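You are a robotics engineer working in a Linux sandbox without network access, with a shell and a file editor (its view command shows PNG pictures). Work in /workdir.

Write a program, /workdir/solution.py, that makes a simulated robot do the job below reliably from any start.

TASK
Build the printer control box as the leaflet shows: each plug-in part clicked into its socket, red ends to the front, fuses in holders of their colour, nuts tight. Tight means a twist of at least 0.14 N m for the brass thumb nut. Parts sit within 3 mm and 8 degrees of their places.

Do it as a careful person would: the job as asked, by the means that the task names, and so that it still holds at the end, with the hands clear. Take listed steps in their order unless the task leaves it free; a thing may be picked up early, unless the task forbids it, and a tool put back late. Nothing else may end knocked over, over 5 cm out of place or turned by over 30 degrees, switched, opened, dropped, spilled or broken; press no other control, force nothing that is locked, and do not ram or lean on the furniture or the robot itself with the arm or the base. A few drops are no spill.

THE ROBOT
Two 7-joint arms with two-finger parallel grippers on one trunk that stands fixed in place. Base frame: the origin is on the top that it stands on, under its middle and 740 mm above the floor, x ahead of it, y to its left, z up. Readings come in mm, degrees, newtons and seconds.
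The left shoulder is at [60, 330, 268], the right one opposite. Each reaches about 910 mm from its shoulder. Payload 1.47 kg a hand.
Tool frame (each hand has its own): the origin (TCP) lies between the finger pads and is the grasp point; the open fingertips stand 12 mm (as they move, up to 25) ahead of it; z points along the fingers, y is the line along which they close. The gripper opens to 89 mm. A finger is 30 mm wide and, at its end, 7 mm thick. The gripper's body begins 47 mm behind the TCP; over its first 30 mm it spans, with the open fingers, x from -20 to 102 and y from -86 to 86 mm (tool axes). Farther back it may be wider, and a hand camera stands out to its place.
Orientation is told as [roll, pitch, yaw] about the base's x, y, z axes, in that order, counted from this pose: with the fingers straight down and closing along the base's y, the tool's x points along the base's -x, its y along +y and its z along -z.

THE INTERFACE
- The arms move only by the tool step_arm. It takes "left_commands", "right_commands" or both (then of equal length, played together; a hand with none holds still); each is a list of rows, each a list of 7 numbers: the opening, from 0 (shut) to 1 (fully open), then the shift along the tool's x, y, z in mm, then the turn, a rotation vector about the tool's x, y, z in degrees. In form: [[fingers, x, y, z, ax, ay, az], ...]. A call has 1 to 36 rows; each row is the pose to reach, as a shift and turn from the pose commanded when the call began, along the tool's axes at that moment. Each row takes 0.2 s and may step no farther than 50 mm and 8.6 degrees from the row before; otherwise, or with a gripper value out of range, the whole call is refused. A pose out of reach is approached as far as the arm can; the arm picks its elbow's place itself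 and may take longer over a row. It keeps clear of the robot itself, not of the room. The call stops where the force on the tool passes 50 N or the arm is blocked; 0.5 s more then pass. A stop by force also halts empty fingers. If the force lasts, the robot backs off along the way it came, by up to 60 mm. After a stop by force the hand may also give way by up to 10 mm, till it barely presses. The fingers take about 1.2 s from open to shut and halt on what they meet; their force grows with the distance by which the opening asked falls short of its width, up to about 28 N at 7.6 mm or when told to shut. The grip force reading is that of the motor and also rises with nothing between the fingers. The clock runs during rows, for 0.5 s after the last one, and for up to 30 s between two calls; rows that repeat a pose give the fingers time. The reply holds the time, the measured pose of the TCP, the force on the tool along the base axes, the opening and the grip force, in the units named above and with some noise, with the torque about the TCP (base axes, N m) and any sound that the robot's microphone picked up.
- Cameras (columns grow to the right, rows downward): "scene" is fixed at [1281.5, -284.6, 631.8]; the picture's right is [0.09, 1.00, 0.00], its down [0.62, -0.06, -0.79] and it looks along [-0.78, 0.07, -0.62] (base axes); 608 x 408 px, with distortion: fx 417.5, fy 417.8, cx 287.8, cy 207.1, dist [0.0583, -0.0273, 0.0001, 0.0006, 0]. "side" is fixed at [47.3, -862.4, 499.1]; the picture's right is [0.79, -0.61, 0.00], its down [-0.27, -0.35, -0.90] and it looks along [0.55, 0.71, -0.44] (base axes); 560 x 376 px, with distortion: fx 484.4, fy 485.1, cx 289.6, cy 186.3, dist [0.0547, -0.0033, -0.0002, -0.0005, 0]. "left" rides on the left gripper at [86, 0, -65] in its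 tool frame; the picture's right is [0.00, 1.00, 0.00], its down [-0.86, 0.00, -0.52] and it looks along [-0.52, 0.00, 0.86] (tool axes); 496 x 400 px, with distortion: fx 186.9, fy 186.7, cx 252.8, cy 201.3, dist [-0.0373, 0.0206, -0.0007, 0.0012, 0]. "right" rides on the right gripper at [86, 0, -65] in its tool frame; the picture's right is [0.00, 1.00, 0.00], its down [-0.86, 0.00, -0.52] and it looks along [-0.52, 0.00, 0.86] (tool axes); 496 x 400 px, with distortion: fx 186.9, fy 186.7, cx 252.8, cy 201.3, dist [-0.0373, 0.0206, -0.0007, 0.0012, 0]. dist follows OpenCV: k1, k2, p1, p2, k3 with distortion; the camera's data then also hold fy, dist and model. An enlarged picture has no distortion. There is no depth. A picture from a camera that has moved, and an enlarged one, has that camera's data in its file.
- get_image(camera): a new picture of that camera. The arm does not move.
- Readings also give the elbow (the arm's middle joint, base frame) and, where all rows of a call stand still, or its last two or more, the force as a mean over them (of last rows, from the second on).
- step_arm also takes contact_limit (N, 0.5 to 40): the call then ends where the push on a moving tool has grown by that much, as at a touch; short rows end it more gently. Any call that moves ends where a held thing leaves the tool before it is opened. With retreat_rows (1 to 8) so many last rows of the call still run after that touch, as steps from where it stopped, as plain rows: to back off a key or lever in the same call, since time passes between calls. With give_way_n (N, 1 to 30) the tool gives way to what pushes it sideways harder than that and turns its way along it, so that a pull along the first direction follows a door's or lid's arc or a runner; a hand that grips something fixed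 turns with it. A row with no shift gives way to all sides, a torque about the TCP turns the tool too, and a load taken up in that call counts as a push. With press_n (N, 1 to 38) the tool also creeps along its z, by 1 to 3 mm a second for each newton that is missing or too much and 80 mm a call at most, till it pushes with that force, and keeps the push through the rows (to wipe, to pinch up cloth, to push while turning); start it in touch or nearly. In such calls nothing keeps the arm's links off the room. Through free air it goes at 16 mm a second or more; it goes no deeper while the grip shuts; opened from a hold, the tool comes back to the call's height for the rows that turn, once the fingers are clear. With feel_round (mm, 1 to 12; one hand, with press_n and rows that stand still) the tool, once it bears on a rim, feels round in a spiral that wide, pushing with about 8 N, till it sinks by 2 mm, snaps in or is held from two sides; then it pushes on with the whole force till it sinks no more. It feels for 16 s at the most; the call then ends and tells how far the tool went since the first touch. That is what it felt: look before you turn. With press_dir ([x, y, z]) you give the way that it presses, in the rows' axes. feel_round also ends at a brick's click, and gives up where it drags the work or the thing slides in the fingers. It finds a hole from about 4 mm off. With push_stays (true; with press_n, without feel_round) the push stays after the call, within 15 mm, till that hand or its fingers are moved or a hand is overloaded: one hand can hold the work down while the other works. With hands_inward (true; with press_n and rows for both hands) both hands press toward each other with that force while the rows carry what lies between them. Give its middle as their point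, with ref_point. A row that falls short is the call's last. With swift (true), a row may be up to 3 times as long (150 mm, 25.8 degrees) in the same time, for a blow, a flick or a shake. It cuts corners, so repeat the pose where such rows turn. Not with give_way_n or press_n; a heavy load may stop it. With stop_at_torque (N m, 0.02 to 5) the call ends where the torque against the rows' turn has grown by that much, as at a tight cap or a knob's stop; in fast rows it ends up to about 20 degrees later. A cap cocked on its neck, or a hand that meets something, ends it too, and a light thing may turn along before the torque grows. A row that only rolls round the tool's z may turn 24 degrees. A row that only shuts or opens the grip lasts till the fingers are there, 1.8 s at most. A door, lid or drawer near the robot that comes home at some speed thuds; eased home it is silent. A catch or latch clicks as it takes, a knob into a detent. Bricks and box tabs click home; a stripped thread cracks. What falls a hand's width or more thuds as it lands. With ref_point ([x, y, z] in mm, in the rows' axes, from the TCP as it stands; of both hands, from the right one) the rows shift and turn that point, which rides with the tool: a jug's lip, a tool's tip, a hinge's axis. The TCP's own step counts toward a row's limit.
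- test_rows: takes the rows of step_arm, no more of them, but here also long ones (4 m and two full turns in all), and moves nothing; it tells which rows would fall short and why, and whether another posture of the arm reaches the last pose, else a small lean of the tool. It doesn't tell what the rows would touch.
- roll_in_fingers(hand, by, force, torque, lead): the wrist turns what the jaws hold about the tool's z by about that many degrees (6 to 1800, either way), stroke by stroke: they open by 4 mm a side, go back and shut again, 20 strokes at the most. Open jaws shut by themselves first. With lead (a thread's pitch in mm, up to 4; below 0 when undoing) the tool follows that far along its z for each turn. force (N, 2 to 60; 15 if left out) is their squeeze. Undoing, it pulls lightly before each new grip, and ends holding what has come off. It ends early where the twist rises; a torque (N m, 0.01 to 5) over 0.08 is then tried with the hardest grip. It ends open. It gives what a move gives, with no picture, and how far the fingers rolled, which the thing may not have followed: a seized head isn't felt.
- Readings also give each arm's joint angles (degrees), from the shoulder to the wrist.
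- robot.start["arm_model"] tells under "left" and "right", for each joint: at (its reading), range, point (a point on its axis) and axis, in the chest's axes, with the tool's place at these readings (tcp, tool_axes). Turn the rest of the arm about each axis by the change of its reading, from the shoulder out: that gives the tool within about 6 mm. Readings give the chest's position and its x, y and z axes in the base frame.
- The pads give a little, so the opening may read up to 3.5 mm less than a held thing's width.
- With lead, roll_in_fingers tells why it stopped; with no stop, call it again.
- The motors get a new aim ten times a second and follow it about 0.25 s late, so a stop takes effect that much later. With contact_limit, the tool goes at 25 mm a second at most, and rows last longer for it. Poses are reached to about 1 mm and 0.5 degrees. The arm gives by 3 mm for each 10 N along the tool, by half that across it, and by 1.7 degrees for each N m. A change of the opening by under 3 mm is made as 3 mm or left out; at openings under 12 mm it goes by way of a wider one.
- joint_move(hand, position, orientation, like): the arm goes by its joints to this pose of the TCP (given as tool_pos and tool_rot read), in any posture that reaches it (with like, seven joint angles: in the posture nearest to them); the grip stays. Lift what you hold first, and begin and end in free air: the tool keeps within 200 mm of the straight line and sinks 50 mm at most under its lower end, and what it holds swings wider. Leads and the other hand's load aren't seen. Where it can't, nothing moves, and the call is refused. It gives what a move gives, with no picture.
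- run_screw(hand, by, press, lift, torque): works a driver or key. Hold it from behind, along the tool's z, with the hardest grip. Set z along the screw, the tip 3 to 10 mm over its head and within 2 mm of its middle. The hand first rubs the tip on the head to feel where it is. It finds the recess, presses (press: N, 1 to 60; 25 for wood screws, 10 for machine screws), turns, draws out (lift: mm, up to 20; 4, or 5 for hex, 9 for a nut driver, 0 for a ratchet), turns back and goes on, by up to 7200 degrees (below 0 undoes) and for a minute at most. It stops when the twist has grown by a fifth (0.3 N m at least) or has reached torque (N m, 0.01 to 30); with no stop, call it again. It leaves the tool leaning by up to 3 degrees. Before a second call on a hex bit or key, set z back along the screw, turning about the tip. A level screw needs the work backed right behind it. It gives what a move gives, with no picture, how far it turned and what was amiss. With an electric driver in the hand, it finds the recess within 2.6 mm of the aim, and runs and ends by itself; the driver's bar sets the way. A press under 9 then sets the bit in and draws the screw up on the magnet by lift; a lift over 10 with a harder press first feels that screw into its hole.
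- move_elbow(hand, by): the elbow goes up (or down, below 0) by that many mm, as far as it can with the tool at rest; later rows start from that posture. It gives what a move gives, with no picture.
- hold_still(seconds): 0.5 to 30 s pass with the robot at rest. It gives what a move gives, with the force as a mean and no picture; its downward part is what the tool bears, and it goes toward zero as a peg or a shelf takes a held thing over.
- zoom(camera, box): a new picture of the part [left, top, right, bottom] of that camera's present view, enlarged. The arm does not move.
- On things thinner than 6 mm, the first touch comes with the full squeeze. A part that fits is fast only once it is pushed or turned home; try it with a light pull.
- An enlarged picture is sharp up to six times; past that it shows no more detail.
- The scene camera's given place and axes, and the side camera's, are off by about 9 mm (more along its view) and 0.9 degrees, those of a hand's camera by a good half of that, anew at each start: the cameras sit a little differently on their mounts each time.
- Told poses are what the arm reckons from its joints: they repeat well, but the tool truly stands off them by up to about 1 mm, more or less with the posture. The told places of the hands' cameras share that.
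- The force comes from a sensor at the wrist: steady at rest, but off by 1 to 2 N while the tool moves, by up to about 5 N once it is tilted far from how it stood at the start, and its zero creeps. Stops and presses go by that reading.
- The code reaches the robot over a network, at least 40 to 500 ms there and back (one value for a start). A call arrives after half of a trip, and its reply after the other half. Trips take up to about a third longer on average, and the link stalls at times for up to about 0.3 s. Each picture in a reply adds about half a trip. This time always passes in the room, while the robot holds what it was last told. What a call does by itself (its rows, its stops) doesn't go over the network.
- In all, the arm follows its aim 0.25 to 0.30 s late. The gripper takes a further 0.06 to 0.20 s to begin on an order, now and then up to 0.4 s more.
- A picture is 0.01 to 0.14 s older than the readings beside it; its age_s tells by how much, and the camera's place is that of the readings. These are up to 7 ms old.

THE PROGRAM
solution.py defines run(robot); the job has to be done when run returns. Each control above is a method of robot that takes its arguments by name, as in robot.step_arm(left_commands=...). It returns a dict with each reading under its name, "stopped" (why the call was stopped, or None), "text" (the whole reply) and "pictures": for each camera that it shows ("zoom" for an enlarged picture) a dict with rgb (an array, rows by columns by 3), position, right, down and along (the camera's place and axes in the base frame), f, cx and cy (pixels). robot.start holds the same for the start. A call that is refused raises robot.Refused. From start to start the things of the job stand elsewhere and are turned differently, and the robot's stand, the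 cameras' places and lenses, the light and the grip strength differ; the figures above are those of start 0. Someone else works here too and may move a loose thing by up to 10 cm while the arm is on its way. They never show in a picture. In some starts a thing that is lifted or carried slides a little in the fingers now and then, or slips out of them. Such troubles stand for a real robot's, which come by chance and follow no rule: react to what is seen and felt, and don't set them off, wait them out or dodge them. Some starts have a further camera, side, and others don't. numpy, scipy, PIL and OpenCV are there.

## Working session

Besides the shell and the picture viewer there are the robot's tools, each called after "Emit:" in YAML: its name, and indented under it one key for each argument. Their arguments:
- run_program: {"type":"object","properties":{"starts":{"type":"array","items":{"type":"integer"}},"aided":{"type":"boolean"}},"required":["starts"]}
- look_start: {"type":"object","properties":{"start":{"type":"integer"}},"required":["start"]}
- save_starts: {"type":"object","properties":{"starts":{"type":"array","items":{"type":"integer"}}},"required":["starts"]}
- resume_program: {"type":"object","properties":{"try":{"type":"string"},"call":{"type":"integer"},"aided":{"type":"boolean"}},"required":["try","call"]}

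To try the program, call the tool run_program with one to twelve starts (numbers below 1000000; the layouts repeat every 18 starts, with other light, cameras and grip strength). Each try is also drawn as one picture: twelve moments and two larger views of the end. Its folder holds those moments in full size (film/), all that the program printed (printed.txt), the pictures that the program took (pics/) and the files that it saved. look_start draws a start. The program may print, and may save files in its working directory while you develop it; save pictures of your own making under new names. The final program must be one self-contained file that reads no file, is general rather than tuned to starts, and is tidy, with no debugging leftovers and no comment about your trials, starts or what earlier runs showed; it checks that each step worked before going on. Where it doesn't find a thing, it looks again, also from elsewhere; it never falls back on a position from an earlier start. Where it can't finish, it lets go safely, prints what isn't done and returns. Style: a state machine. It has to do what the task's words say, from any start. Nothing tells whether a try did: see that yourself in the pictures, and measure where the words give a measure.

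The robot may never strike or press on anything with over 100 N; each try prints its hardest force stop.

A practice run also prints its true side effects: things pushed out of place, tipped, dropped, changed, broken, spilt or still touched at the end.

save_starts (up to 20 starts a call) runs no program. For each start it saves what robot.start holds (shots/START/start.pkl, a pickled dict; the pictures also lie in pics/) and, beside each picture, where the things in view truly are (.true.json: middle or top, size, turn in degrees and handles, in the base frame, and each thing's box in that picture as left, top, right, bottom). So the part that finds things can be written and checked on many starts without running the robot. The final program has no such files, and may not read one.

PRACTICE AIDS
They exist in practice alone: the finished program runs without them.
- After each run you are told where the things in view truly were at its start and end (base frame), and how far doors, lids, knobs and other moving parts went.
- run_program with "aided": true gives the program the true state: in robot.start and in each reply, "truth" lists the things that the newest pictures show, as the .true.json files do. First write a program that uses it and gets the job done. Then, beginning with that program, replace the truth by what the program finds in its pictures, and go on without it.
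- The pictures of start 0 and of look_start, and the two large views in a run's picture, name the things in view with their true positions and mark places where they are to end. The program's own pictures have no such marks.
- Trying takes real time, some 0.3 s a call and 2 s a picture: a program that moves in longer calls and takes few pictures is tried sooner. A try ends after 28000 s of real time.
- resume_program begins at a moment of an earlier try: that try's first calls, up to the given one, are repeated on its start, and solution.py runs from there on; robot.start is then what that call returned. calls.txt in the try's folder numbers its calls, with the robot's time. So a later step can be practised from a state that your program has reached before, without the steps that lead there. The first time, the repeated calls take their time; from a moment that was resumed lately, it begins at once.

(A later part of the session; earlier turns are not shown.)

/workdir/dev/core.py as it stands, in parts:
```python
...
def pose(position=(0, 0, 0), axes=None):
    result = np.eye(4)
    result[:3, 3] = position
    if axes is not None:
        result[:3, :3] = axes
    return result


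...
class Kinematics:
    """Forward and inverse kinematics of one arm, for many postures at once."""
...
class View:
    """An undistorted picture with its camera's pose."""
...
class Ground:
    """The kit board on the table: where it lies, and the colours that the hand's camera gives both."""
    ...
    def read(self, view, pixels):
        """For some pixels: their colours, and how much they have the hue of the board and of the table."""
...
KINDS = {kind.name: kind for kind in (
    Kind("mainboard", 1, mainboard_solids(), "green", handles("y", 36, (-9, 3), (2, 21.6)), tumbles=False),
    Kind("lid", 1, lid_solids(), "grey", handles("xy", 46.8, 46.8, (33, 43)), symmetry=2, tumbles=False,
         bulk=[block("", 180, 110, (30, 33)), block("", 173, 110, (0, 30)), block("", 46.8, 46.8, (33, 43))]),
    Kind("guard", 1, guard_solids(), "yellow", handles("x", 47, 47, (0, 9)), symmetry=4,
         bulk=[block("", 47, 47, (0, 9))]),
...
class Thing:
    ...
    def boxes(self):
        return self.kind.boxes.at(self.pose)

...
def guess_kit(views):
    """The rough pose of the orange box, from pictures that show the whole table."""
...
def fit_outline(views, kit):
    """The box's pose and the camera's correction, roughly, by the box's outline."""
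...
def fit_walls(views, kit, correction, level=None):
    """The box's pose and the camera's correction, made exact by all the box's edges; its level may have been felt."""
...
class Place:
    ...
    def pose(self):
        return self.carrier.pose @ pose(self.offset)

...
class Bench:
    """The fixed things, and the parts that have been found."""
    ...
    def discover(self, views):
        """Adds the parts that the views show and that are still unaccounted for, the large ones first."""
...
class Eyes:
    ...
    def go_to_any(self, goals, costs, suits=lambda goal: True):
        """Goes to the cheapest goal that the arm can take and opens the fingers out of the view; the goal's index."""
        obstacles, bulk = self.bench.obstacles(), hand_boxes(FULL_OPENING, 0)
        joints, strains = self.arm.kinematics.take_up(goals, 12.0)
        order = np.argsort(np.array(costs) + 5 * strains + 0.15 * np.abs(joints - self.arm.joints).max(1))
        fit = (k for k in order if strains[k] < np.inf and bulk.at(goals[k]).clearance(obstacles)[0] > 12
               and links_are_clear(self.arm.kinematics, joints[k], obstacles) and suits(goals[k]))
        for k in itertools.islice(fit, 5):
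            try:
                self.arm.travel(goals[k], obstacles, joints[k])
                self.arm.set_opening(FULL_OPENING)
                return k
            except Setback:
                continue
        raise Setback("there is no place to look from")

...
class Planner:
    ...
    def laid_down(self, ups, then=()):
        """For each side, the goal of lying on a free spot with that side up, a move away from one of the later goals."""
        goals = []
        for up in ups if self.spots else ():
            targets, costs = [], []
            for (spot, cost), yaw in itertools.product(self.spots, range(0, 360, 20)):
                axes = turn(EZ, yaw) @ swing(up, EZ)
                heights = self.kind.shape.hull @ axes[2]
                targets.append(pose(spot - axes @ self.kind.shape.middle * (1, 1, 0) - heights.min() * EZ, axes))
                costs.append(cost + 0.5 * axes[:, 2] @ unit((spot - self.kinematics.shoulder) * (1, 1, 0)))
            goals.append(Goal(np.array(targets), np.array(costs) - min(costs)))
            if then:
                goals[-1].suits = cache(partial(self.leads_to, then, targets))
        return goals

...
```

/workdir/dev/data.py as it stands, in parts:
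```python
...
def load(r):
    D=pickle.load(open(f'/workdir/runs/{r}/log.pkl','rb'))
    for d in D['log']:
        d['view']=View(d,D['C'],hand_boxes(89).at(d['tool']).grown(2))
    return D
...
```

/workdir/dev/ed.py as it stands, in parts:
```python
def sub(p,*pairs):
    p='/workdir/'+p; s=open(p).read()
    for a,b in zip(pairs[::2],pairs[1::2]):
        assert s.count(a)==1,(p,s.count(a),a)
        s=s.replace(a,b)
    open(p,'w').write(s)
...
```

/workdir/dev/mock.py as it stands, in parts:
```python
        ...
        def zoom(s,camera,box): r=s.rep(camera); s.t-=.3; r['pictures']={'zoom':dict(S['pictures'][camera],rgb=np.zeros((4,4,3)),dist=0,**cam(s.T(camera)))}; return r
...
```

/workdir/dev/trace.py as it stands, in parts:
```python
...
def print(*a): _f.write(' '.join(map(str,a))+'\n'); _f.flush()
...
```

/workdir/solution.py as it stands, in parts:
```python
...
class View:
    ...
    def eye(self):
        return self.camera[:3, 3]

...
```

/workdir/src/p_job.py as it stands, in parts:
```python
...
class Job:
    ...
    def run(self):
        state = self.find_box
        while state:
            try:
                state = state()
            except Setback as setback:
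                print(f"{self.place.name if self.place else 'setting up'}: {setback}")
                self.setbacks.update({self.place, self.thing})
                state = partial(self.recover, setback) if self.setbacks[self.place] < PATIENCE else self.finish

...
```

```bash
cd /workdir && PYTHONPATH=dev python3 - <<'EOF'
from ed import sub
sub('src/n_plan.py','the goal of lying on a free spot with that side up, a move away from one of the later goals.','the goal of lying on a free spot with that side up, one move away from a later goal.')
EOF
python3 dev/build.py dev/trace.py; cat > /tmp/eq.py <<'EOF'
import sys,types,pickle,numpy as np,hashlib
m=types.ModuleType('sol'); sys.modules['sol']=m; exec(open(sys.argv[1]).read(),m.__dict__)
f=open('/workdir/runs/028_start241/pics.pkl','rb'); P=[]
while len(P)<260:
    try: P.append(pickle.load(f))
    except EOFError: break
S=pickle.load(open('/workdir/shots/7/start.pkl','rb'))
print(m.guess_kit([m.View(p) for p in S['pictures'].values()]).round(6).tolist())
V=lambda p:m.View(p,p['C'],p['tool'],p['width'])
bv=[V(p) for p in P if p['tag']=='box_views']; k=next(i for i,p in enumerate(P) if p['tag']=='close_views'); sv=[V(p) for p in P[:k] if p['tag']=='survey_views']
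K,C=m.fit_walls(bv,*m.fit_outline(bv,P[0]['K'])); K,C=m.fit_walls(bv+sv,K,C,P[k]['K'][2,3]); print(K.round(5).tolist(),C.round(5).tolist())
B=m.Bench(K,[m.Kinematics(S,h).shoulder for h in('left','right')]); B.ground=m.Ground(K,sv); B.discover(sv)
print(B.leaflet.centres.round(4))
for t in B.things: print(t.kind.name,t.pose[:3].round(4).ravel().tolist(),round(float(t.score),5))
for kd in m.KINDS.values(): print(kd.name,hashlib.md5(kd.shape.edge_points.tobytes()+kd.shape.face_points.tobytes()+kd.symmetries.tobytes()+kd.boxes.halves.tobytes()).hexdigest(),[(h.axis,h.cost,h.width) for h in kd.handles])
EOF
export OMP_NUM_THREADS=1; python3 /tmp/eq.py /tmp/core_prewrap.py > /tmp/eq_a.txt 2>&1 & python3 /tmp/eq.py dev/core.py > /tmp/eq_b.txt 2>&1; wait; wc -l /tmp/eq_?.txt; diff /tmp/eq_a.txt /tmp/eq_b.txt && echo SAME; tail -n 20 /tmp/eq_b.txt | cut -c1-120 | head -8; python3 dev/mock.py 17 9; for n in 17 9; do diff <(sed 's/cpu.*//' /tmp/log${n}_before.txt) <(sed 's/cpu.*//' /tmp/mock/$n/log.txt) | wc -l; done
```

```text
  35 /tmp/eq_a.txt
  35 /tmp/eq_b.txt
  70 total
SAME
terminal [-0.9996, -0.0043, 0.0285, 207.038, 0.0283, 0.0409, 0.9988, -309.9299, -0.0054, 0.9992, -0.0407, 10.6074] 0.982
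terminal [-0.9587, 0.0194, 0.2837, 374.4463, 0.2842, 0.0278, 0.9584, -355.093, 0.0107, 0.9994, -0.0322, 10.4951] 0.97843
terminal [-0.9836, 0.0026, 0.1801, 478.2199, 0.1799, 0.0675, 0.9814, -426.1606, -0.0096, 0.9977, -0.0668, 10.8777] 0.931
red fuse [0.0275, 0.1862, 0.9821, 629.6342, -0.0108, -0.9824, 0.1865, -418.0512, 0.9996, -0.0157, -0.025, 6.4224] 1.0242
yellow fuse [0.9716, 0.2341, 0.035, 678.2792, -0.2335, 0.9722, -0.0196, -407.4388, -0.0387, 0.0109, 0.9992, 3.7624] 0.83
wifi [0.2484, 0.9022, 0.3526, 710.5284, -0.5192, 0.4313, -0.7378, -490.7627, -0.8178, 0.0002, 0.5756, -1.6217] 0.40038
grommet [0.9992, 0.0382, 0.0065, 464.0815, -0.0382, 0.9993, -0.0063, -148.7381, -0.0067, 0.006, 1.0, 3.1222] 1.09363
grommet [0.681, -0.7322, -0.0022, 584.9954, 0.7322, 0.681, -0.0084, -150.7596, 0.0076, 0.0041, 1.0, 3.2029] 0.85231
L17: moves 38 The control box is built. | END 1844.689673458734 cpu 55.263582028 MB 179
L9: moves 35 The control box is built. | END 1702.7217842066484 cpu 43.799336917 MB 177
0
0
```

```bash
cd /workdir && PYTHONPATH=dev python3 - <<'EOF'
from ed import sub
sub('src/p_job.py','''            except Setback as setback:
                print(''','''            except (Setback, ValueError, cv2.error) as setback:  # a picture that cannot be evaluated is a setback too
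                print(''')
s=open('src/a_base.py').read()
if not s.startswith('"""'):
    s='''"""Builds the printer control box in the leaflet's order.

One arm does the work. It finds the box and the parts by fitting their shapes to its hand camera's pictures,
turns each part the right way up, fits it by touch and checks it by ear or by eye. The state machine is Job.
"""
'''+s
    open('src/a_base.py','w').write(s)
EOF
python3 dev/build.py dev/trace.py && OMP_NUM_THREADS=1 python3 dev/mock.py 2 11 && python3 dev/build.py && python3 dev/lint.py && head -8 solution.py && tail -5 solution.py && python3 -c "import solution" && md5sum solution.py && cp -r src /tmp/src_032; grep -n "open(\|pickle\|imread\|print(" solution.py
```

```text
L2: moves 38 The control box is built. | END 1852.7499038914548 cpu 52.678603652 MB 181
L11: moves 36 The control box is built. | END 1744.5788363066156 cpu 45.340172812 MB 177
2513 lines; >120: 0 >130: 0 >140: 0 max 120 triple blanks 0
"""Builds the printer control box in the leaflet's order.

One arm does the work. It finds the box and the parts by fitting their shapes to its hand camera's pictures,
turns each part the right way up, fits it by touch and checks it by ear or by eye. The state machine is Job.
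"""
import itertools
import re
from collections import Counter
        print(f"Not done: {', '.join(undone)}." if undone else "The control box is built.")


def run(robot):
    Job(robot).run()
c7b461d990cce17883a83077bd7495b5  solution.py
2287:                print(f"{self.place.name if self.place else 'setting up'}: {setback}")
2508:        print(f"Not done: {', '.join(undone)}." if undone else "The control box is built.")
```

Emit:
run_program:
  starts: [3617,3602,3603,3606,3608,3610,3611,3612,3614,3605,3613,3607]
  aided: false

```text
start 3617: the program ran to its end; ended at 2635 s after 1296 calls; force stops 0; side effects: none; picture: runs/032_start3617/film.png
truly, at the start (base frame, mm): green mainboard middle [747.0, 220.0, 29.0], turned -170.0 degrees; cable grommet middle [605.0, 214.0, 21.0], turned 114.0 degrees; cable grommet middle [444.0, 358.0, 21.0], turned 171.0 degrees; control box lid middle [253.0, 135.0, 32.0], turned 173.0 degrees; stepper driver middle [767.0, 484.0, 8.0], turned 134.0 degrees; stepper driver middle [818.0, 380.0, 18.0], turned -137.0 degrees; stepper driver middle [900.0, 278.0, 18.0], turned -23.0 degrees; stepper driver middle [661.0, 298.0, 18.0], turned 29.0 degrees; stepper driver middle [686.0, 355.0, 18.0], turned 108.0 degrees; terminal block middle [737.0, 478.0, 4.0], turned -32.0 degrees; terminal block middle [669.0, 438.0, 16.0], turned -39.0 degrees; terminal block middle [690.0, 402.0, 16.0], turned -155.0 degrees; red fuse middle [398.0, 312.0, 13.0], turned -156.0 degrees; yellow fuse middle [333.0, 316.0, 20.0], turned -170.0 degrees; wifi module middle [165.0, 295.0, 19.0], turned 71.0 degrees; blue relay middle [253.0, 310.0, 18.0], turned 160.0 degrees
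truly, at the end (base frame, mm): green mainboard middle [527.0, 286.0, 31.0], turned -169.0 degrees; cable grommet middle [611.0, 314.0, 45.0], turned -170.0 degrees; cable grommet middle [441.0, 258.0, 45.0], turned -169.0 degrees; control box lid middle [527.0, 285.0, 48.0], turned -170.0 degrees; stepper driver middle [509.0, 256.0, 33.0], turned -169.0 degrees; stepper driver middle [577.0, 268.0, 33.0], turned -169.0 degrees; stepper driver middle [486.0, 251.0, 33.0], turned -170.0 degrees; stepper driver middle [554.0, 264.0, 33.0], turned -170.0 degrees; stepper driver middle [532.0, 260.0, 33.0], turned -169.0 degrees; terminal block middle [563.0, 327.0, 33.0], turned -169.0 degrees; terminal block middle [516.0, 318.0, 33.0], turned -170.0 degrees; terminal block middle [539.0, 322.0, 33.0], turned -169.0 degrees; red fuse middle [492.0, 311.0, 32.0], turned 10.0 degrees; yellow fuse middle [474.0, 308.0, 32.0], turned -169.0 degrees; wifi module middle [571.0, 297.0, 31.0], turned -169.0 degrees; blue relay middle [483.0, 281.0, 33.0], turned 11.0 degrees
driver 5: the part is not where it was seen
red fuse: the fingers shut on nothing
red fuse: the part is not seen under the hand
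guard: joint_move was refused: it found no way there; nothing moved
The control box is built.

start 3602: the program ran to its end; ended at 2214 s after 1371 calls; force stops 0; side effects: none; picture: runs/032_start3602/film.png
truly, at the start (base frame, mm): green mainboard middle [737.0, 224.0, 24.0], turned -169.0 degrees; cable grommet middle [606.0, 214.0, 16.0], turned 3.0 degrees; cable grommet middle [614.0, 120.0, -1.0], turned -8.0 degrees; control box lid middle [295.0, 138.0, 26.0], turned -169.0 degrees; stepper driver middle [888.0, 353.0, 7.0], turned 16.0 degrees; stepper driver middle [739.0, 323.0, 12.0], turned 126.0 degrees; stepper driver middle [717.0, 438.0, 12.0], turned 42.0 degrees; stepper driver middle [687.0, 336.0, 12.0], turned -117.0 degrees; stepper driver middle [570.0, 380.0, 12.0], turned 86.0 degrees; terminal block middle [848.0, 452.0, 11.0], turned -174.0 degrees; terminal block middle [649.0, 428.0, 11.0], turned 68.0 degrees; terminal block middle [504.0, 380.0, 11.0], turned 144.0 degrees; red fuse middle [371.0, 326.0, 15.0], turned -169.0 degrees; yellow fuse middle [322.0, 316.0, 15.0], turned -169.0 degrees; wifi module middle [177.0, 346.0, 14.0], turned 123.0 degrees; blue relay middle [183.0, 209.0, 12.0], turned -142.0 degrees
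truly, at the end (base frame, mm): green mainboard middle [516.0, 289.0, 26.0], turned -169.0 degrees; cable grommet middle [606.0, 214.0, 16.0], turned 3.0 degrees; cable grommet middle [614.0, 120.0, -1.0], turned -8.0 degrees; control box lid middle [295.0, 138.0, 26.0], turned -169.0 degrees; stepper driver middle [476.0, 254.0, 28.0], turned -169.0 degrees; stepper driver middle [499.0, 258.0, 28.0], turned -169.0 degrees; stepper driver middle [544.0, 267.0, 28.0], turned -169.0 degrees; stepper driver middle [566.0, 271.0, 28.0], turned -169.0 degrees; stepper driver middle [521.0, 263.0, 28.0], turned -169.0 degrees; terminal block middle [529.0, 325.0, 27.0], turned -169.0 degrees; terminal block middle [505.0, 321.0, 27.0], turned -169.0 degrees; terminal block middle [552.0, 330.0, 27.0], turned -169.0 degrees; red fuse middle [482.0, 314.0, 27.0], turned -169.0 degrees; yellow fuse middle [322.0, 316.0, 15.0], turned 11.0 degrees; wifi module middle [561.0, 301.0, 26.0], turned -169.0 degrees; blue relay middle [472.0, 284.0, 28.0], turned -169.0 degrees
driver 5: the fingers shut on nothing
yellow fuse: the part has slipped out of the fingers
yellow fuse: the part has slipped out of the fingers
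yellow fuse: the part has been moved often and is not fitted yet
yellow fuse: the part has been moved often and is not fitted yet
yellow fuse: the part has been moved often and is not fitted yet
yellow fuse: the part has been moved often and is not fitted yet
yellow fuse: the part has been moved often and is not fitted yet
yellow fuse: the part has been moved often and is not fitted yet
yellow fuse: the part has been moved often and is not fitted yet
yellow fuse: the part has been moved often and is not fitted yet
yellow fuse: the part has been moved often and is not fitted yet
yellow fuse: the part has been moved often and is not fitted yet
Not done: yellow fuse, grommet 1, grommet 2, lid, nut 1, nut 2, fan, guard.

start 3603: the program ran to its end; ended at 2574 s after 1165 calls; force stops 0; side effects: none; picture: runs/032_start3603/film.png
truly, at the start (base frame, mm): green mainboard middle [360.0, -85.0, 24.0], turned 0.0 degrees; cable grommet middle [504.0, -46.0, 16.0], turned 130.0 degrees; cable grommet middle [521.0, -291.0, 16.0], turned 18.0 degrees; control box lid middle [810.0, -87.0, 27.0], turned 0.0 degrees; stepper driver middle [184.0, -207.0, 3.0], turned 173.0 degrees; stepper driver middle [199.0, -268.0, 13.0], turned 47.0 degrees; stepper driver middle [226.0, -89.0, 13.0], turned 165.0 degrees; stepper driver middle [440.0, -226.0, 13.0], turned 75.0 degrees; stepper driver middle [421.0, -186.0, 16.0], turned 0.0 degrees; terminal block middle [270.0, -220.0, 11.0], turned -163.0 degrees; terminal block middle [682.0, -308.0, 11.0], turned -44.0 degrees; terminal block middle [408.0, -282.0, 11.0], turned -137.0 degrees; red fuse middle [649.0, -271.0, 8.0], turned 46.0 degrees; yellow fuse middle [749.0, -257.0, 15.0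], turned 0.0 degrees; wifi module middle [914.0, -186.0, 14.0], turned 153.0 degrees; blue relay middle [886.0, -338.0, 3.0], turned 73.0 degrees
truly, at the end (base frame, mm): green mainboard middle [564.0, -191.0, 26.0], turned 0.0 degrees; cable grommet middle [476.0, -202.0, 40.0], turned 180.0 degrees; cable grommet middle [653.0, -179.0, 40.0], turned 0.0 degrees; control box lid middle [565.0, -190.0, 43.0], turned 0.0 degrees; stepper driver middle [611.0, -165.0, 28.0], turned 0.0 degrees; stepper driver middle [588.0, -165.0, 28.0], turned 0.0 degrees; stepper driver middle [565.0, -164.0, 28.0], turned 0.0 degrees; stepper driver middle [542.0, -164.0, 28.0], turned 0.0 degrees; stepper driver middle [519.0, -164.0, 28.0], turned 0.0 degrees; terminal block middle [569.0, -224.0, 28.0], turned -1.0 degrees; terminal block middle [521.0, -224.0, 28.0], turned 0.0 degrees; terminal block middle [545.0, -224.0, 28.0], turned 0.0 degrees; red fuse middle [593.0, -222.0, 27.0], turned 179.0 degrees; yellow fuse middle [612.0, -223.0, 27.0], turned 0.0 degrees; wifi module middle [518.0, -194.0, 26.0], turned -1.0 degrees; blue relay middle [608.0, -195.0, 28.0], turned 180.0 degrees
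driver 4: the part has turned too far in the fingers
The control box is built.

start 3606: the simulator could not run this start; take another

start 3608: the program ran to its end; ended at 2361 s after 1115 calls; force stops 0; side effects: none; picture: runs/032_start3608/film.png
truly, at the start (base frame, mm): green mainboard middle [765.0, 229.0, 23.0], turned -167.0 degrees; cable grommet middle [599.0, 143.0, 14.0], turned -41.0 degrees; cable grommet middle [514.0, 382.0, 14.0], turned -78.0 degrees; control box lid middle [328.0, 125.0, 25.0], turned -167.0 degrees; stepper driver middle [806.0, 326.0, 11.0], turned 144.0 degrees; stepper driver middle [775.0, 494.0, -1.0], turned -123.0 degrees; stepper driver middle [763.0, 444.0, 11.0], turned -100.0 degrees; stepper driver middle [673.0, 305.0, 11.0], turned -57.0 degrees; stepper driver middle [703.0, 377.0, 11.0], turned 57.0 degrees; terminal block middle [919.0, 355.0, -2.0], turned -43.0 degrees; terminal block middle [700.0, 420.0, 10.0], turned -136.0 degrees; terminal block middle [656.0, 367.0, 10.0], turned 112.0 degrees; red fuse middle [395.0, 316.0, 14.0], turned -167.0 degrees; yellow fuse middle [347.0, 305.0, 14.0], turned -167.0 degrees; wifi module middle [236.0, 299.0, 12.0], turned 36.0 degrees; blue relay middle [147.0, 167.0, -1.0], turned 145.0 degrees
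truly, at the end (base frame, mm): green mainboard middle [542.0, 284.0, 25.0], turned -167.0 degrees; cable grommet middle [625.0, 316.0, 38.0], turned 13.0 degrees; cable grommet middle [458.0, 252.0, 38.0], turned -167.0 degrees; control box lid middle [542.0, 283.0, 41.0], turned -167.0 degrees; stepper driver middle [526.0, 252.0, 27.0], turned -167.0 degrees; stepper driver middle [503.0, 247.0, 27.0], turned -167.0 degrees; stepper driver middle [593.0, 268.0, 27.0], turned -167.0 degrees; stepper driver middle [548.0, 258.0, 27.0], turned -167.0 degrees; stepper driver middle [570.0, 263.0, 27.0], turned -167.0 degrees; terminal block middle [529.0, 315.0, 26.0], turned -167.0 degrees; terminal block middle [553.0, 320.0, 26.0], turned -167.0 degrees; terminal block middle [576.0, 326.0, 26.0], turned -167.0 degrees; red fuse middle [506.0, 307.0, 26.0], turned -167.0 degrees; yellow fuse middle [488.0, 303.0, 25.0], turned -167.0 degrees; wifi module middle [586.0, 297.0, 24.0], turned -167.0 degrees; blue relay middle [498.0, 276.0, 27.0], turned -167.0 degrees
guard: the part has turned too far in the fingers
The control box is built.

start 3610: the program ran to its end; ended at 2295 s after 1144 calls; force stops 0; side effects: none; picture: runs/032_start3610/film.png
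truly, at the start (base frame, mm): green mainboard middle [364.0, -83.0, 30.0], turned 1.0 degrees; cable grommet middle [554.0, -96.0, 22.0], turned 170.0 degrees; cable grommet middle [649.0, -279.0, 22.0], turned 117.0 degrees; control box lid middle [898.0, -83.0, 33.0], turned -179.0 degrees; stepper driver middle [253.0, -267.0, 19.0], turned 153.0 degrees; stepper driver middle [315.0, -206.0, 19.0], turned 33.0 degrees; stepper driver middle [360.0, -263.0, 19.0], turned 46.0 degrees; stepper driver middle [381.0, -183.0, 22.0], turned 1.0 degrees; stepper driver middle [437.0, -250.0, 19.0], turned 132.0 degrees; terminal block middle [202.0, -110.0, 18.0], turned -167.0 degrees; terminal block middle [521.0, -304.0, 18.0], turned 147.0 degrees; terminal block middle [406.0, -225.0, 18.0], turned -93.0 degrees; red fuse middle [699.0, -278.0, 14.0], turned 171.0 degrees; yellow fuse middle [756.0, -249.0, 21.0], turned 1.0 degrees; wifi module middle [819.0, -287.0, 20.0], turned -143.0 degrees; blue relay middle [916.0, -282.0, 19.0], turned 5.0 degrees
truly, at the end (base frame, mm): green mainboard middle [571.0, -186.0, 32.0], turned 0.0 degrees; cable grommet middle [659.0, -174.0, 46.0], turned 180.0 degrees; cable grommet middle [482.0, -198.0, 46.0], turned -180.0 degrees; control box lid middle [571.0, -185.0, 49.0], turned -180.0 degrees; stepper driver middle [594.0, -159.0, 34.0], turned 0.0 degrees; stepper driver middle [548.0, -159.0, 34.0], turned 0.0 degrees; stepper driver middle [617.0, -159.0, 34.0], turned 0.0 degrees; stepper driver middle [525.0, -159.0, 34.0], turned 0.0 degrees; stepper driver middle [571.0, -159.0, 34.0], turned 0.0 degrees; terminal block middle [552.0, -219.0, 34.0], turned 0.0 degrees; terminal block middle [576.0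, -219.0, 34.0], turned 0.0 degrees; terminal block middle [528.0, -219.0, 34.0], turned 0.0 degrees; red fuse middle [600.0, -217.0, 33.0], turned -180.0 degrees; yellow fuse middle [619.0, -217.0, 33.0], turned 0.0 degrees; wifi module middle [525.0, -189.0, 32.0], turned 0.0 degrees; blue relay middle [615.0, -189.0, 34.0], turned -180.0 degrees
The control box is built.

start 3611: the program ran to its end; ended at 2553 s after 1263 calls; force stops 0; side effects: none; picture: runs/032_start3611/film.png
truly, at the start (base frame, mm): green mainboard middle [337.0, -122.0, 21.0], turned -12.0 degrees; cable grommet middle [585.0, -85.0, 2.0], turned 171.0 degrees; cable grommet middle [485.0, -180.0, 13.0], turned -117.0 degrees; control box lid middle [778.0, -216.0, 24.0], turned -12.0 degrees; stepper driver middle [282.0, -329.0, 10.0], turned -120.0 degrees; stepper driver middle [200.0, -224.0, 10.0], turned 98.0 degrees; stepper driver middle [186.0, -258.0, 10.0], turned 67.0 degrees; stepper driver middle [498.0, -348.0, 10.0], turned -48.0 degrees; stepper driver middle [395.0, -288.0, 10.0], turned -91.0 degrees; terminal block middle [122.0, -245.0, -2.0], turned 80.0 degrees; terminal block middle [407.0, -347.0, 8.0], turned 19.0 degrees; terminal block middle [447.0, -329.0, 8.0], turned 72.0 degrees; red fuse middle [635.0, -359.0, 12.0], turned -12.0 degrees; yellow fuse middle [684.0, -370.0, 12.0], turned -12.0 degrees; wifi module middle [809.0, -339.0, 11.0], turned -13.0 degrees; blue relay middle [831.0, -483.0, -2.0], turned -35.0 degrees
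truly, at the end (base frame, mm): green mainboard middle [517.0, -267.0, 23.0], turned -12.0 degrees; cable grommet middle [606.0, -274.0, 37.0], turned 168.0 degrees; cable grommet middle [428.0, -261.0, 37.0], turned 168.0 degrees; control box lid middle [518.0, -268.0, 40.0], turned -12.0 degrees; stepper driver middle [545.0, -246.0, 25.0], turned -12.0 degrees; stepper driver middle [500.0, -236.0, 25.0], turned -12.0 degrees; stepper driver middle [477.0, -231.0, 25.0], turned -12.0 degrees; stepper driver middle [522.0, -241.0, 25.0], turned -12.0 degrees; stepper driver middle [567.0, -250.0, 25.0], turned -12.0 degrees; terminal block middle [491.0, -296.0, 25.0], turned -12.0 degrees; terminal block middle [468.0, -291.0, 25.0], turned -12.0 degrees; red fuse middle [539.0, -303.0, 24.0], turned -12.0 degrees; yellow fuse middle [557.0, -307.0, 24.0], turned -12.0 degrees; wifi module middle [471.0, -261.0, 23.0], turned -12.0 degrees; blue relay middle [559.0, -279.0, 25.0], turned 168.0 degrees; case fan middle [518.0, -268.0, 61.0], turned -102.0 degrees
driver 3: the fingers met something 28 mm above their grasp
driver 5: the fingers met something 27 mm above their grasp
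terminal 2: the part does not find its way in
The control box is built.

start 3612: the program ran to its end; ended at 2126 s after 1106 calls; force stops 0; side effects: none; picture: runs/032_start3612/film.png
truly, at the start (base frame, mm): green mainboard middle [663.0, -38.0, 23.0], turned 170.0 degrees; cable grommet middle [435.0, 225.0, 15.0], turned 82.0 degrees; cable grommet middle [531.0, -64.0, 15.0], turned -29.0 degrees; control box lid middle [220.0, 41.0, 25.0], turned 170.0 degrees; stepper driver middle [770.0, -41.0, 11.0], turned 169.0 degrees; stepper driver middle [791.0, 197.0, -1.0], turned -70.0 degrees; stepper driver middle [873.0, 85.0, -1.0], turned 28.0 degrees; stepper driver middle [664.0, 64.0, 15.0], turned 170.0 degrees; stepper driver middle [511.0, 176.0, 11.0], turned -137.0 degrees; terminal block middle [801.0, 137.0, 10.0], turned -34.0 degrees; terminal block middle [689.0, 169.0, 10.0], turned -100.0 degrees; terminal block middle [649.0, 108.0, 10.0], turned -145.0 degrees; red fuse middle [358.0, 189.0, 14.0], turned 170.0 degrees; yellow fuse middle [313.0, 222.0, 6.0], turned -132.0 degrees; wifi module middle [153.0, 308.0, 0.0], turned 2.0 degrees; blue relay middle [163.0, 234.0, 11.0], turned 86.0 degrees
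truly, at the end (base frame, mm): green mainboard middle [479.0, 102.0, 25.0], turned 170.0 degrees; cable grommet middle [569.0, 98.0, 39.0], turned -10.0 degrees; cable grommet middle [390.0, 105.0, 39.0], turned -10.0 degrees; control box lid middle [480.0, 101.0, 41.0], turned 170.0 degrees; stepper driver middle [474.0, 75.0, 27.0], turned 170.0 degrees; stepper driver middle [452.0, 79.0, 27.0], turned 170.0 degrees; stepper driver middle [429.0, 83.0, 27.0], turned 170.0 degrees; stepper driver middle [520.0, 67.0, 27.0], turned 170.0 degrees; stepper driver middle [497.0, 71.0, 27.0], turned 170.0 degrees; terminal block middle [480.0, 135.0, 26.0], turned 170.0 degrees; terminal block middle [527.0, 127.0, 26.0], turned 170.0 degrees; terminal block middle [504.0, 131.0, 26.0], turned 170.0 degrees; red fuse middle [456.0, 137.0, 26.0], turned 170.0 degrees; yellow fuse middle [437.0, 141.0, 26.0], turned -10.0 degrees; wifi module middle [525.0, 96.0, 24.0], turned 170.0 degrees; blue relay middle [436.0, 112.0, 27.0], turned 169.0 degrees
The control box is built.

start 3614: the program ran to its end; ended at 2142 s after 1189 calls; force stops 0; side effects: none; picture: runs/032_start3614/film.png
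truly, at the start (base frame, mm): green mainboard middle [312.0, -92.0, 30.0], turned -6.0 degrees; cable grommet middle [620.0, -49.0, 5.0], turned 91.0 degrees; cable grommet middle [497.0, -125.0, 22.0], turned 105.0 degrees; control box lid middle [760.0, -141.0, 33.0], turned -6.0 degrees; stepper driver middle [222.0, -254.0, 19.0], turned 84.0 degrees; stepper driver middle [271.0, -306.0, 19.0], turned 154.0 degrees; stepper driver middle [183.0, -94.0, 19.0], turned 18.0 degrees; stepper driver middle [317.0, -193.0, 22.0], turned -6.0 degrees; stepper driver middle [335.0, -251.0, 19.0], turned -101.0 degrees; terminal block middle [254.0, -201.0, 18.0], turned 132.0 degrees; terminal block middle [341.0, -310.0, 18.0], turned -122.0 degrees; terminal block middle [392.0, -233.0, 18.0], turned -83.0 degrees; red fuse middle [654.0, -302.0, 14.0], turned 77.0 degrees; yellow fuse middle [681.0, -304.0, 21.0], turned -6.0 degrees; wifi module middle [727.0, -361.0, 20.0], turned -166.0 degrees; blue relay middle [831.0, -330.0, 19.0], turned -38.0 degrees
truly, at the end (base frame, mm): green mainboard middle [505.0, -219.0, 32.0], turned -7.0 degrees; cable grommet middle [594.0, -216.0, 46.0], turned -7.0 degrees; cable grommet middle [415.0, -220.0, 46.0], turned 173.0 degrees; control box lid middle [505.0, -219.0, 49.0], turned -7.0 degrees; stepper driver middle [485.0, -189.0, 34.0], turned -7.0 degrees; stepper driver middle [508.0, -192.0, 34.0], turned -7.0 degrees; stepper driver middle [553.0, -197.0, 34.0], turned -7.0 degrees; stepper driver middle [462.0, -187.0, 34.0], turned -7.0 degrees; stepper driver middle [530.0, -195.0, 34.0], turned -7.0 degrees; terminal block middle [506.0, -252.0, 34.0], turned -7.0 degrees; terminal block middle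 [458.0, -247.0, 34.0], turned -7.0 degrees; terminal block middle [482.0, -250.0, 34.0], turned -7.0 degrees; red fuse middle [530.0, -253.0, 33.0], turned -7.0 degrees; yellow fuse middle [549.0, -255.0, 33.0], turned -7.0 degrees; wifi module middle [458.0, -216.0, 32.0], turned -7.0 degrees; blue relay middle [548.0, -227.0, 34.0], turned 173.0 degrees
driver 1: the part has slipped out of the fingers
driver 4: the arm could not rise: stopped in row 1 (right hand): the held thing left the tool; the commanded pose is now the measured one
The control box is built.

start 3605: the program ran to its end; ended at 2632 s after 1177 calls; force stops 0; side effects: none; picture: runs/032_start3605/film.png
truly, at the start (base frame, mm): green mainboard middle [713.0, 66.0, 25.0], turned 177.0 degrees; cable grommet middle [453.0, 25.0, 17.0], turned 126.0 degrees; cable grommet middle [435.0, 298.0, 17.0], turned -156.0 degrees; control box lid middle [263.0, 91.0, 27.0], turned 177.0 degrees; stepper driver middle [856.0, 234.0, 13.0], turned 101.0 degrees; stepper driver middle [745.0, 278.0, 13.0], turned 16.0 degrees; stepper driver middle [878.0, 156.0, 13.0], turned -31.0 degrees; stepper driver middle [629.0, 204.0, 13.0], turned -177.0 degrees; stepper driver middle [678.0, 207.0, 13.0], turned 53.0 degrees; terminal block middle [841.0, 145.0, 12.0], turned 90.0 degrees; terminal block middle [639.0, 303.0, 12.0], turned -51.0 degrees; terminal block middle [669.0, 239.0, 17.0], turned 177.0 degrees; red fuse middle [383.0, 254.0, 16.0], turned 177.0 degrees; yellow fuse middle [333.0, 257.0, 16.0], turned 177.0 degrees; wifi module middle [185.0, 230.0, 15.0], turned -99.0 degrees; blue relay middle [249.0, 226.0, 14.0], turned -90.0 degrees
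truly, at the end (base frame, mm): green mainboard middle [514.0, 181.0, 27.0], turned 177.0 degrees; cable grommet middle [425.0, 175.0, 41.0], turned 177.0 degrees; cable grommet middle [603.0, 189.0, 41.0], turned 177.0 degrees; control box lid middle [514.0, 181.0, 44.0], turned 177.0 degrees; stepper driver middle [559.0, 152.0, 29.0], turned 177.0 degrees; stepper driver middle [513.0, 154.0, 29.0], turned 177.0 degrees; stepper driver middle [467.0, 157.0, 29.0], turned 177.0 degrees; stepper driver middle [490.0, 155.0, 29.0], turned 177.0 degrees; stepper driver middle [536.0, 153.0, 29.0], turned 177.0 degrees; terminal block middle [511.0, 214.0, 29.0], turned 177.0 degrees; terminal block middle [535.0, 213.0, 29.0], turned 177.0 degrees; terminal block middle [559.0, 212.0, 29.0], turned 177.0 degrees; red fuse middle [487.0, 213.0, 29.0], turned 177.0 degrees; yellow fuse middle [468.0, 215.0, 28.0], turned 177.0 degrees; wifi module middle [560.0, 181.0, 27.0], turned 177.0 degrees; blue relay middle [470.0, 186.0, 29.0], turned -3.0 degrees
nut 2: the part is not where it was seen
The control box is built.

start 3613: the program ran to its end; ended at 2095 s after 1137 calls; force stops 0; side effects: none; picture: runs/032_start3613/film.png
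truly, at the start (base frame, mm): green mainboard middle [739.0, 125.0, 25.0], turned -177.0 degrees; cable grommet middle [557.0, 66.0, 16.0], turned -31.0 degrees; cable grommet middle [389.0, 96.0, 16.0], turned -153.0 degrees; control box lid middle [186.0, 82.0, 21.0], turned -77.0 degrees; stepper driver middle [730.0, 355.0, 13.0], turned 137.0 degrees; stepper driver middle [840.0, 328.0, 13.0], turned 63.0 degrees; stepper driver middle [809.0, 238.0, 13.0], turned -32.0 degrees; stepper driver middle [603.0, 310.0, 13.0], turned 155.0 degrees; stepper driver middle [645.0, 211.0, 13.0], turned 108.0 degrees; terminal block middle [862.0, 279.0, 12.0], turned 151.0 degrees; terminal block middle [653.0, 324.0, 12.0], turned -11.0 degrees; terminal block middle [711.0, 227.0, 12.0], turned 19.0 degrees; red fuse middle [389.0, 274.0, 16.0], turned -177.0 degrees; yellow fuse middle [339.0, 270.0, 16.0], turned -177.0 degrees; wifi module middle [261.0, 284.0, 14.0], turned -37.0 degrees; blue relay middle [205.0, 321.0, 13.0], turned -63.0 degrees
truly, at the end (base frame, mm): green mainboard middle [528.0, 217.0, 27.0], turned -177.0 degrees; cable grommet middle [440.0, 199.0, 40.0], turned 3.0 degrees; cable grommet middle [615.0, 233.0, 40.0], turned -177.0 degrees; control box lid middle [528.0, 217.0, 43.0], turned 3.0 degrees; stepper driver middle [484.0, 187.0, 29.0], turned -177.0 degrees; stepper driver middle [553.0, 191.0, 29.0], turned -177.0 degrees; stepper driver middle [575.0, 193.0, 29.0], turned -177.0 degrees; stepper driver middle [530.0, 190.0, 29.0], turned -177.0 degrees; stepper driver middle [507.0, 188.0, 29.0], turned -177.0 degrees; terminal block middle [569.0, 252.0, 28.0], turned -176.0 degrees; terminal block middle [521.0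, 249.0, 28.0], turned -177.0 degrees; terminal block middle [545.0, 251.0, 28.0], turned -176.0 degrees; red fuse middle [497.0, 246.0, 28.0], turned -177.0 degrees; yellow fuse middle [478.0, 245.0, 28.0], turned -177.0 degrees; wifi module middle [574.0, 222.0, 26.0], turned -177.0 degrees; blue relay middle [484.0, 217.0, 29.0], turned 3.0 degrees
The control box is built.

start 3607: the program ran to its end; ended at 2409 s after 1227 calls; force stops 0; side effects: none; picture: runs/032_start3607/film.png
truly, at the start (base frame, mm): green mainboard middle [340.0, -152.0, 24.0], turned -13.0 degrees; cable grommet middle [465.0, -149.0, 16.0], turned 178.0 degrees; cable grommet middle [586.0, -151.0, 16.0], turned -133.0 degrees; control box lid middle [854.0, -263.0, 27.0], turned -99.0 degrees; stepper driver middle [244.0, -380.0, 6.0], turned -104.0 degrees; stepper driver middle [129.0, -250.0, 3.0], turned 143.0 degrees; stepper driver middle [236.0, -170.0, 13.0], turned -42.0 degrees; stepper driver middle [365.0, -313.0, 13.0], turned -108.0 degrees; stepper driver middle [405.0, -266.0, 13.0], turned 78.0 degrees; terminal block middle [207.0, -299.0, 12.0], turned 178.0 degrees; terminal block middle [480.0, -416.0, 12.0], turned 170.0 degrees; terminal block middle [378.0, -345.0, 12.0], turned 163.0 degrees; red fuse middle [640.0, -416.0, 8.0], turned -170.0 degrees; yellow fuse middle [679.0, -408.0, 15.0], turned -13.0 degrees; wifi module middle [714.0, -498.0, 5.0], turned -65.0 degrees; blue relay middle [833.0, -492.0, 13.0], turned -56.0 degrees
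truly, at the end (base frame, mm): green mainboard middle [514.0, -302.0, 26.0], turned -13.0 degrees; cable grommet middle [425.0, -293.0, 40.0], turned 167.0 degrees; cable grommet middle [604.0, -311.0, 40.0], turned 167.0 degrees; control box lid middle [515.0, -303.0, 43.0], turned -13.0 degrees; stepper driver middle [543.0, -281.0, 28.0], turned -13.0 degrees; stepper driver middle [565.0, -286.0, 28.0], turned -13.0 degrees; stepper driver middle [521.0, -276.0, 28.0], turned -13.0 degrees; stepper driver middle [476.0, -265.0, 28.0], turned -13.0 degrees; stepper driver middle [498.0, -270.0, 28.0], turned -13.0 degrees; terminal block middle [465.0, -324.0, 28.0], turned -13.0 degrees; terminal block middle [512.0, -335.0, 28.0], turned -13.0 degrees; terminal block middle [488.0, -330.0, 28.0], turned -13.0 degrees; red fuse middle [536.0, -338.0, 27.0], turned -13.0 degrees; yellow fuse middle [554.0, -343.0, 27.0], turned -13.0 degrees; wifi module middle [469.0, -294.0, 26.0], turned -13.0 degrees; blue relay middle [557.0, -315.0, 28.0], turned 167.0 degrees
terminal 2: the part is not where it was seen
The control box is built.
```

```bash
cd /workdir && md5sum solution.py && ls runs/032_start3602 | head; ls runs/032_start3602/pics | wc -l; ls runs/032_start3602/pics | tail -3; wc -l runs/032_start3602/calls.txt; sed -n '700,706p' runs/032_start3602/calls.txt | cut -c1-250; cat dev/ends.py
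```

```text
c7b461d990cce17883a83077bd7495b5  solution.py
calls.txt
film
film.png
pics
printed.txt
solution.py
718
997_zoom.png
999_zoom.json
999_zoom.png
1365 runs/032_start3602/calls.txt
700 1199.2 s step_arm
701 1201.3 s step_arm
702 1203.4 s step_arm
703 1204.3 s step_arm
704 1205.8 s step_arm
705 1206.9 s step_arm
706 1208.4 s step_arm
# ends.py RUN : crops of the last film frame around the box
import sys,glob,cv2,numpy as np
ims=[]
for d in sorted(glob.glob(f'/workdir/runs/{sys.argv[1]}_*')):
    im=cv2.imread(sorted(glob.glob(d+'/film/*.png'))[-1]); h=cv2.cvtColor(im,cv2.COLOR_BGR2HSV)
    m=cv2.GaussianBlur((((h[...,0]>4)&(h[...,0]<14))&(h[...,1]>170)&(h[...,2]>60)).astype('f4'),(0,0),12); m[:,:150]=0;m[:130]=0
    y,x=np.unravel_index(m.argmax(),m.shape); c=cv2.resize(cv2.getRectSubPix(im,(130,100),(float(x),float(y-12))),None,fx=2.5,fy=2.5,interpolation=cv2.INTER_CUBIC)
    cv2.putText(c,d.split('start')[1],(4,18),0,.6,(0,255,255),2); ims.append(c)
ims+=[0*ims[0]]*(-len(ims)%4); cv2.imwrite('/tmp/o.png',np.vstack([np.hstack(ims[i:i+4]) for i in range(0,len(ims),4)]))
```

View /workdir/runs/032_start3602/film.png

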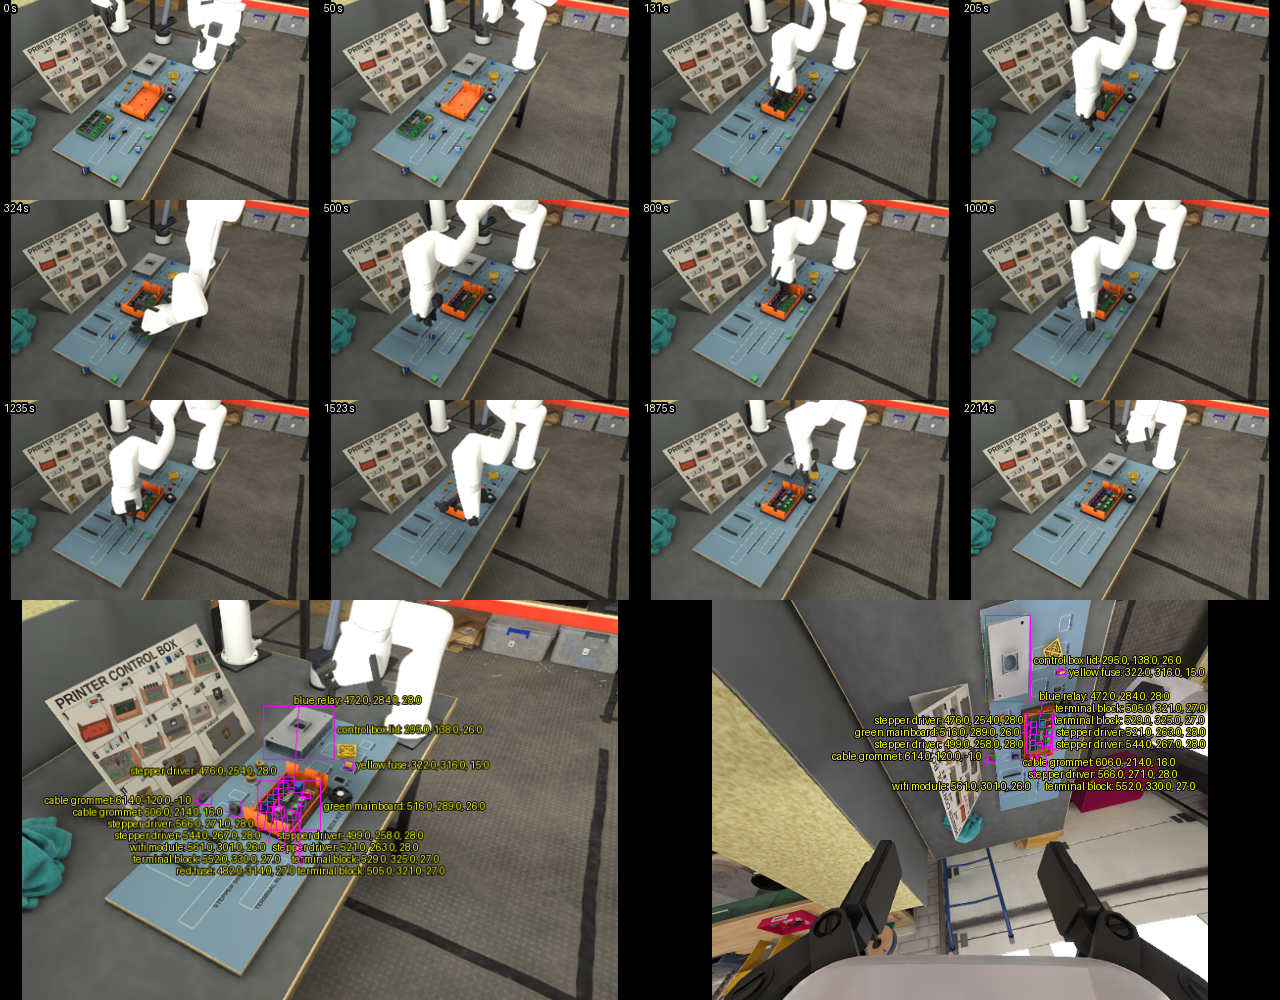

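```bash
cd /workdir && cat > dev/zp.py <<'EOF'
# zp.py RUN_start FROM TO [scale] [cols] [every] : montage of a clean run's pictures by call number
import sys,glob,os,cv2,numpy as np
d=f'/workdir/runs/{sys.argv[1]}/pics'; a,b=int(sys.argv[2]),int(sys.argv[3]); sc=float((sys.argv[4:] or [.33])[0]); cols=int((sys.argv[5:] or [8])[0]); ev=int((sys.argv[6:] or [1])[0])
fs=sorted((int(os.path.basename(f).split('_')[0]),f) for f in glob.glob(d+'/*zoom.png')); ims=[]
for n,f in [x for x in fs if a<=x[0]<=b][::ev]:
    im=cv2.resize(cv2.imread(f),(int(496*sc),int(400*sc)),interpolation=cv2.INTER_AREA); cv2.putText(im,str(n),(2,12),0,.45,(0,255,255),1); ims.append(im)
ims+=[0*ims[0]]*(-len(ims)%cols); cv2.imwrite('/tmp/o.png',np.vstack([np.hstack(ims[i:i+cols]) for i in range(0,len(ims),cols)])); print(len(ims))
EOF
python3 dev/zp.py 032_start3602 870 1150 0.28 10
```

```text
80
```

View /tmp/o.png

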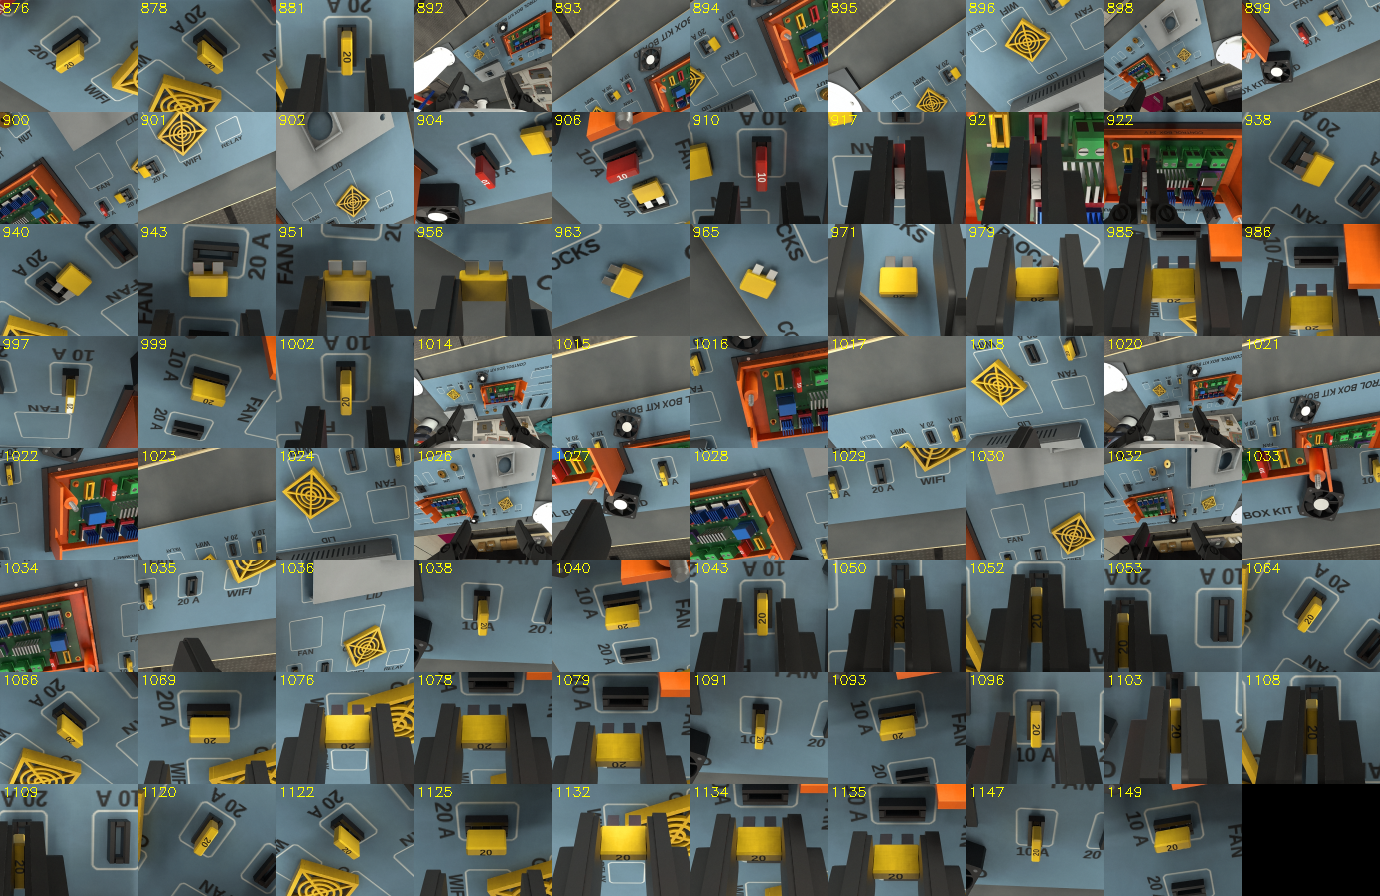

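```bash
cd /workdir && ls runs | grep 032; rmdir runs/032_start3606 2>/dev/null; python3 - <<'EOF'
s=open('/workdir/dev/ends.py').read()
if 'continue' not in s:
    s=s.replace("    im=cv2.imread(","    if not glob.glob(d+'/film/*.png'): continue\n    im=cv2.imread(")
    open('/workdir/dev/ends.py','w').write(s)
EOF
python3 dev/ends.py 032
```

```text
032_start3602
032_start3603
032_start3605
032_start3607
032_start3608
032_start3610
032_start3611
032_start3612
032_start3613
032_start3614
032_start3617
```

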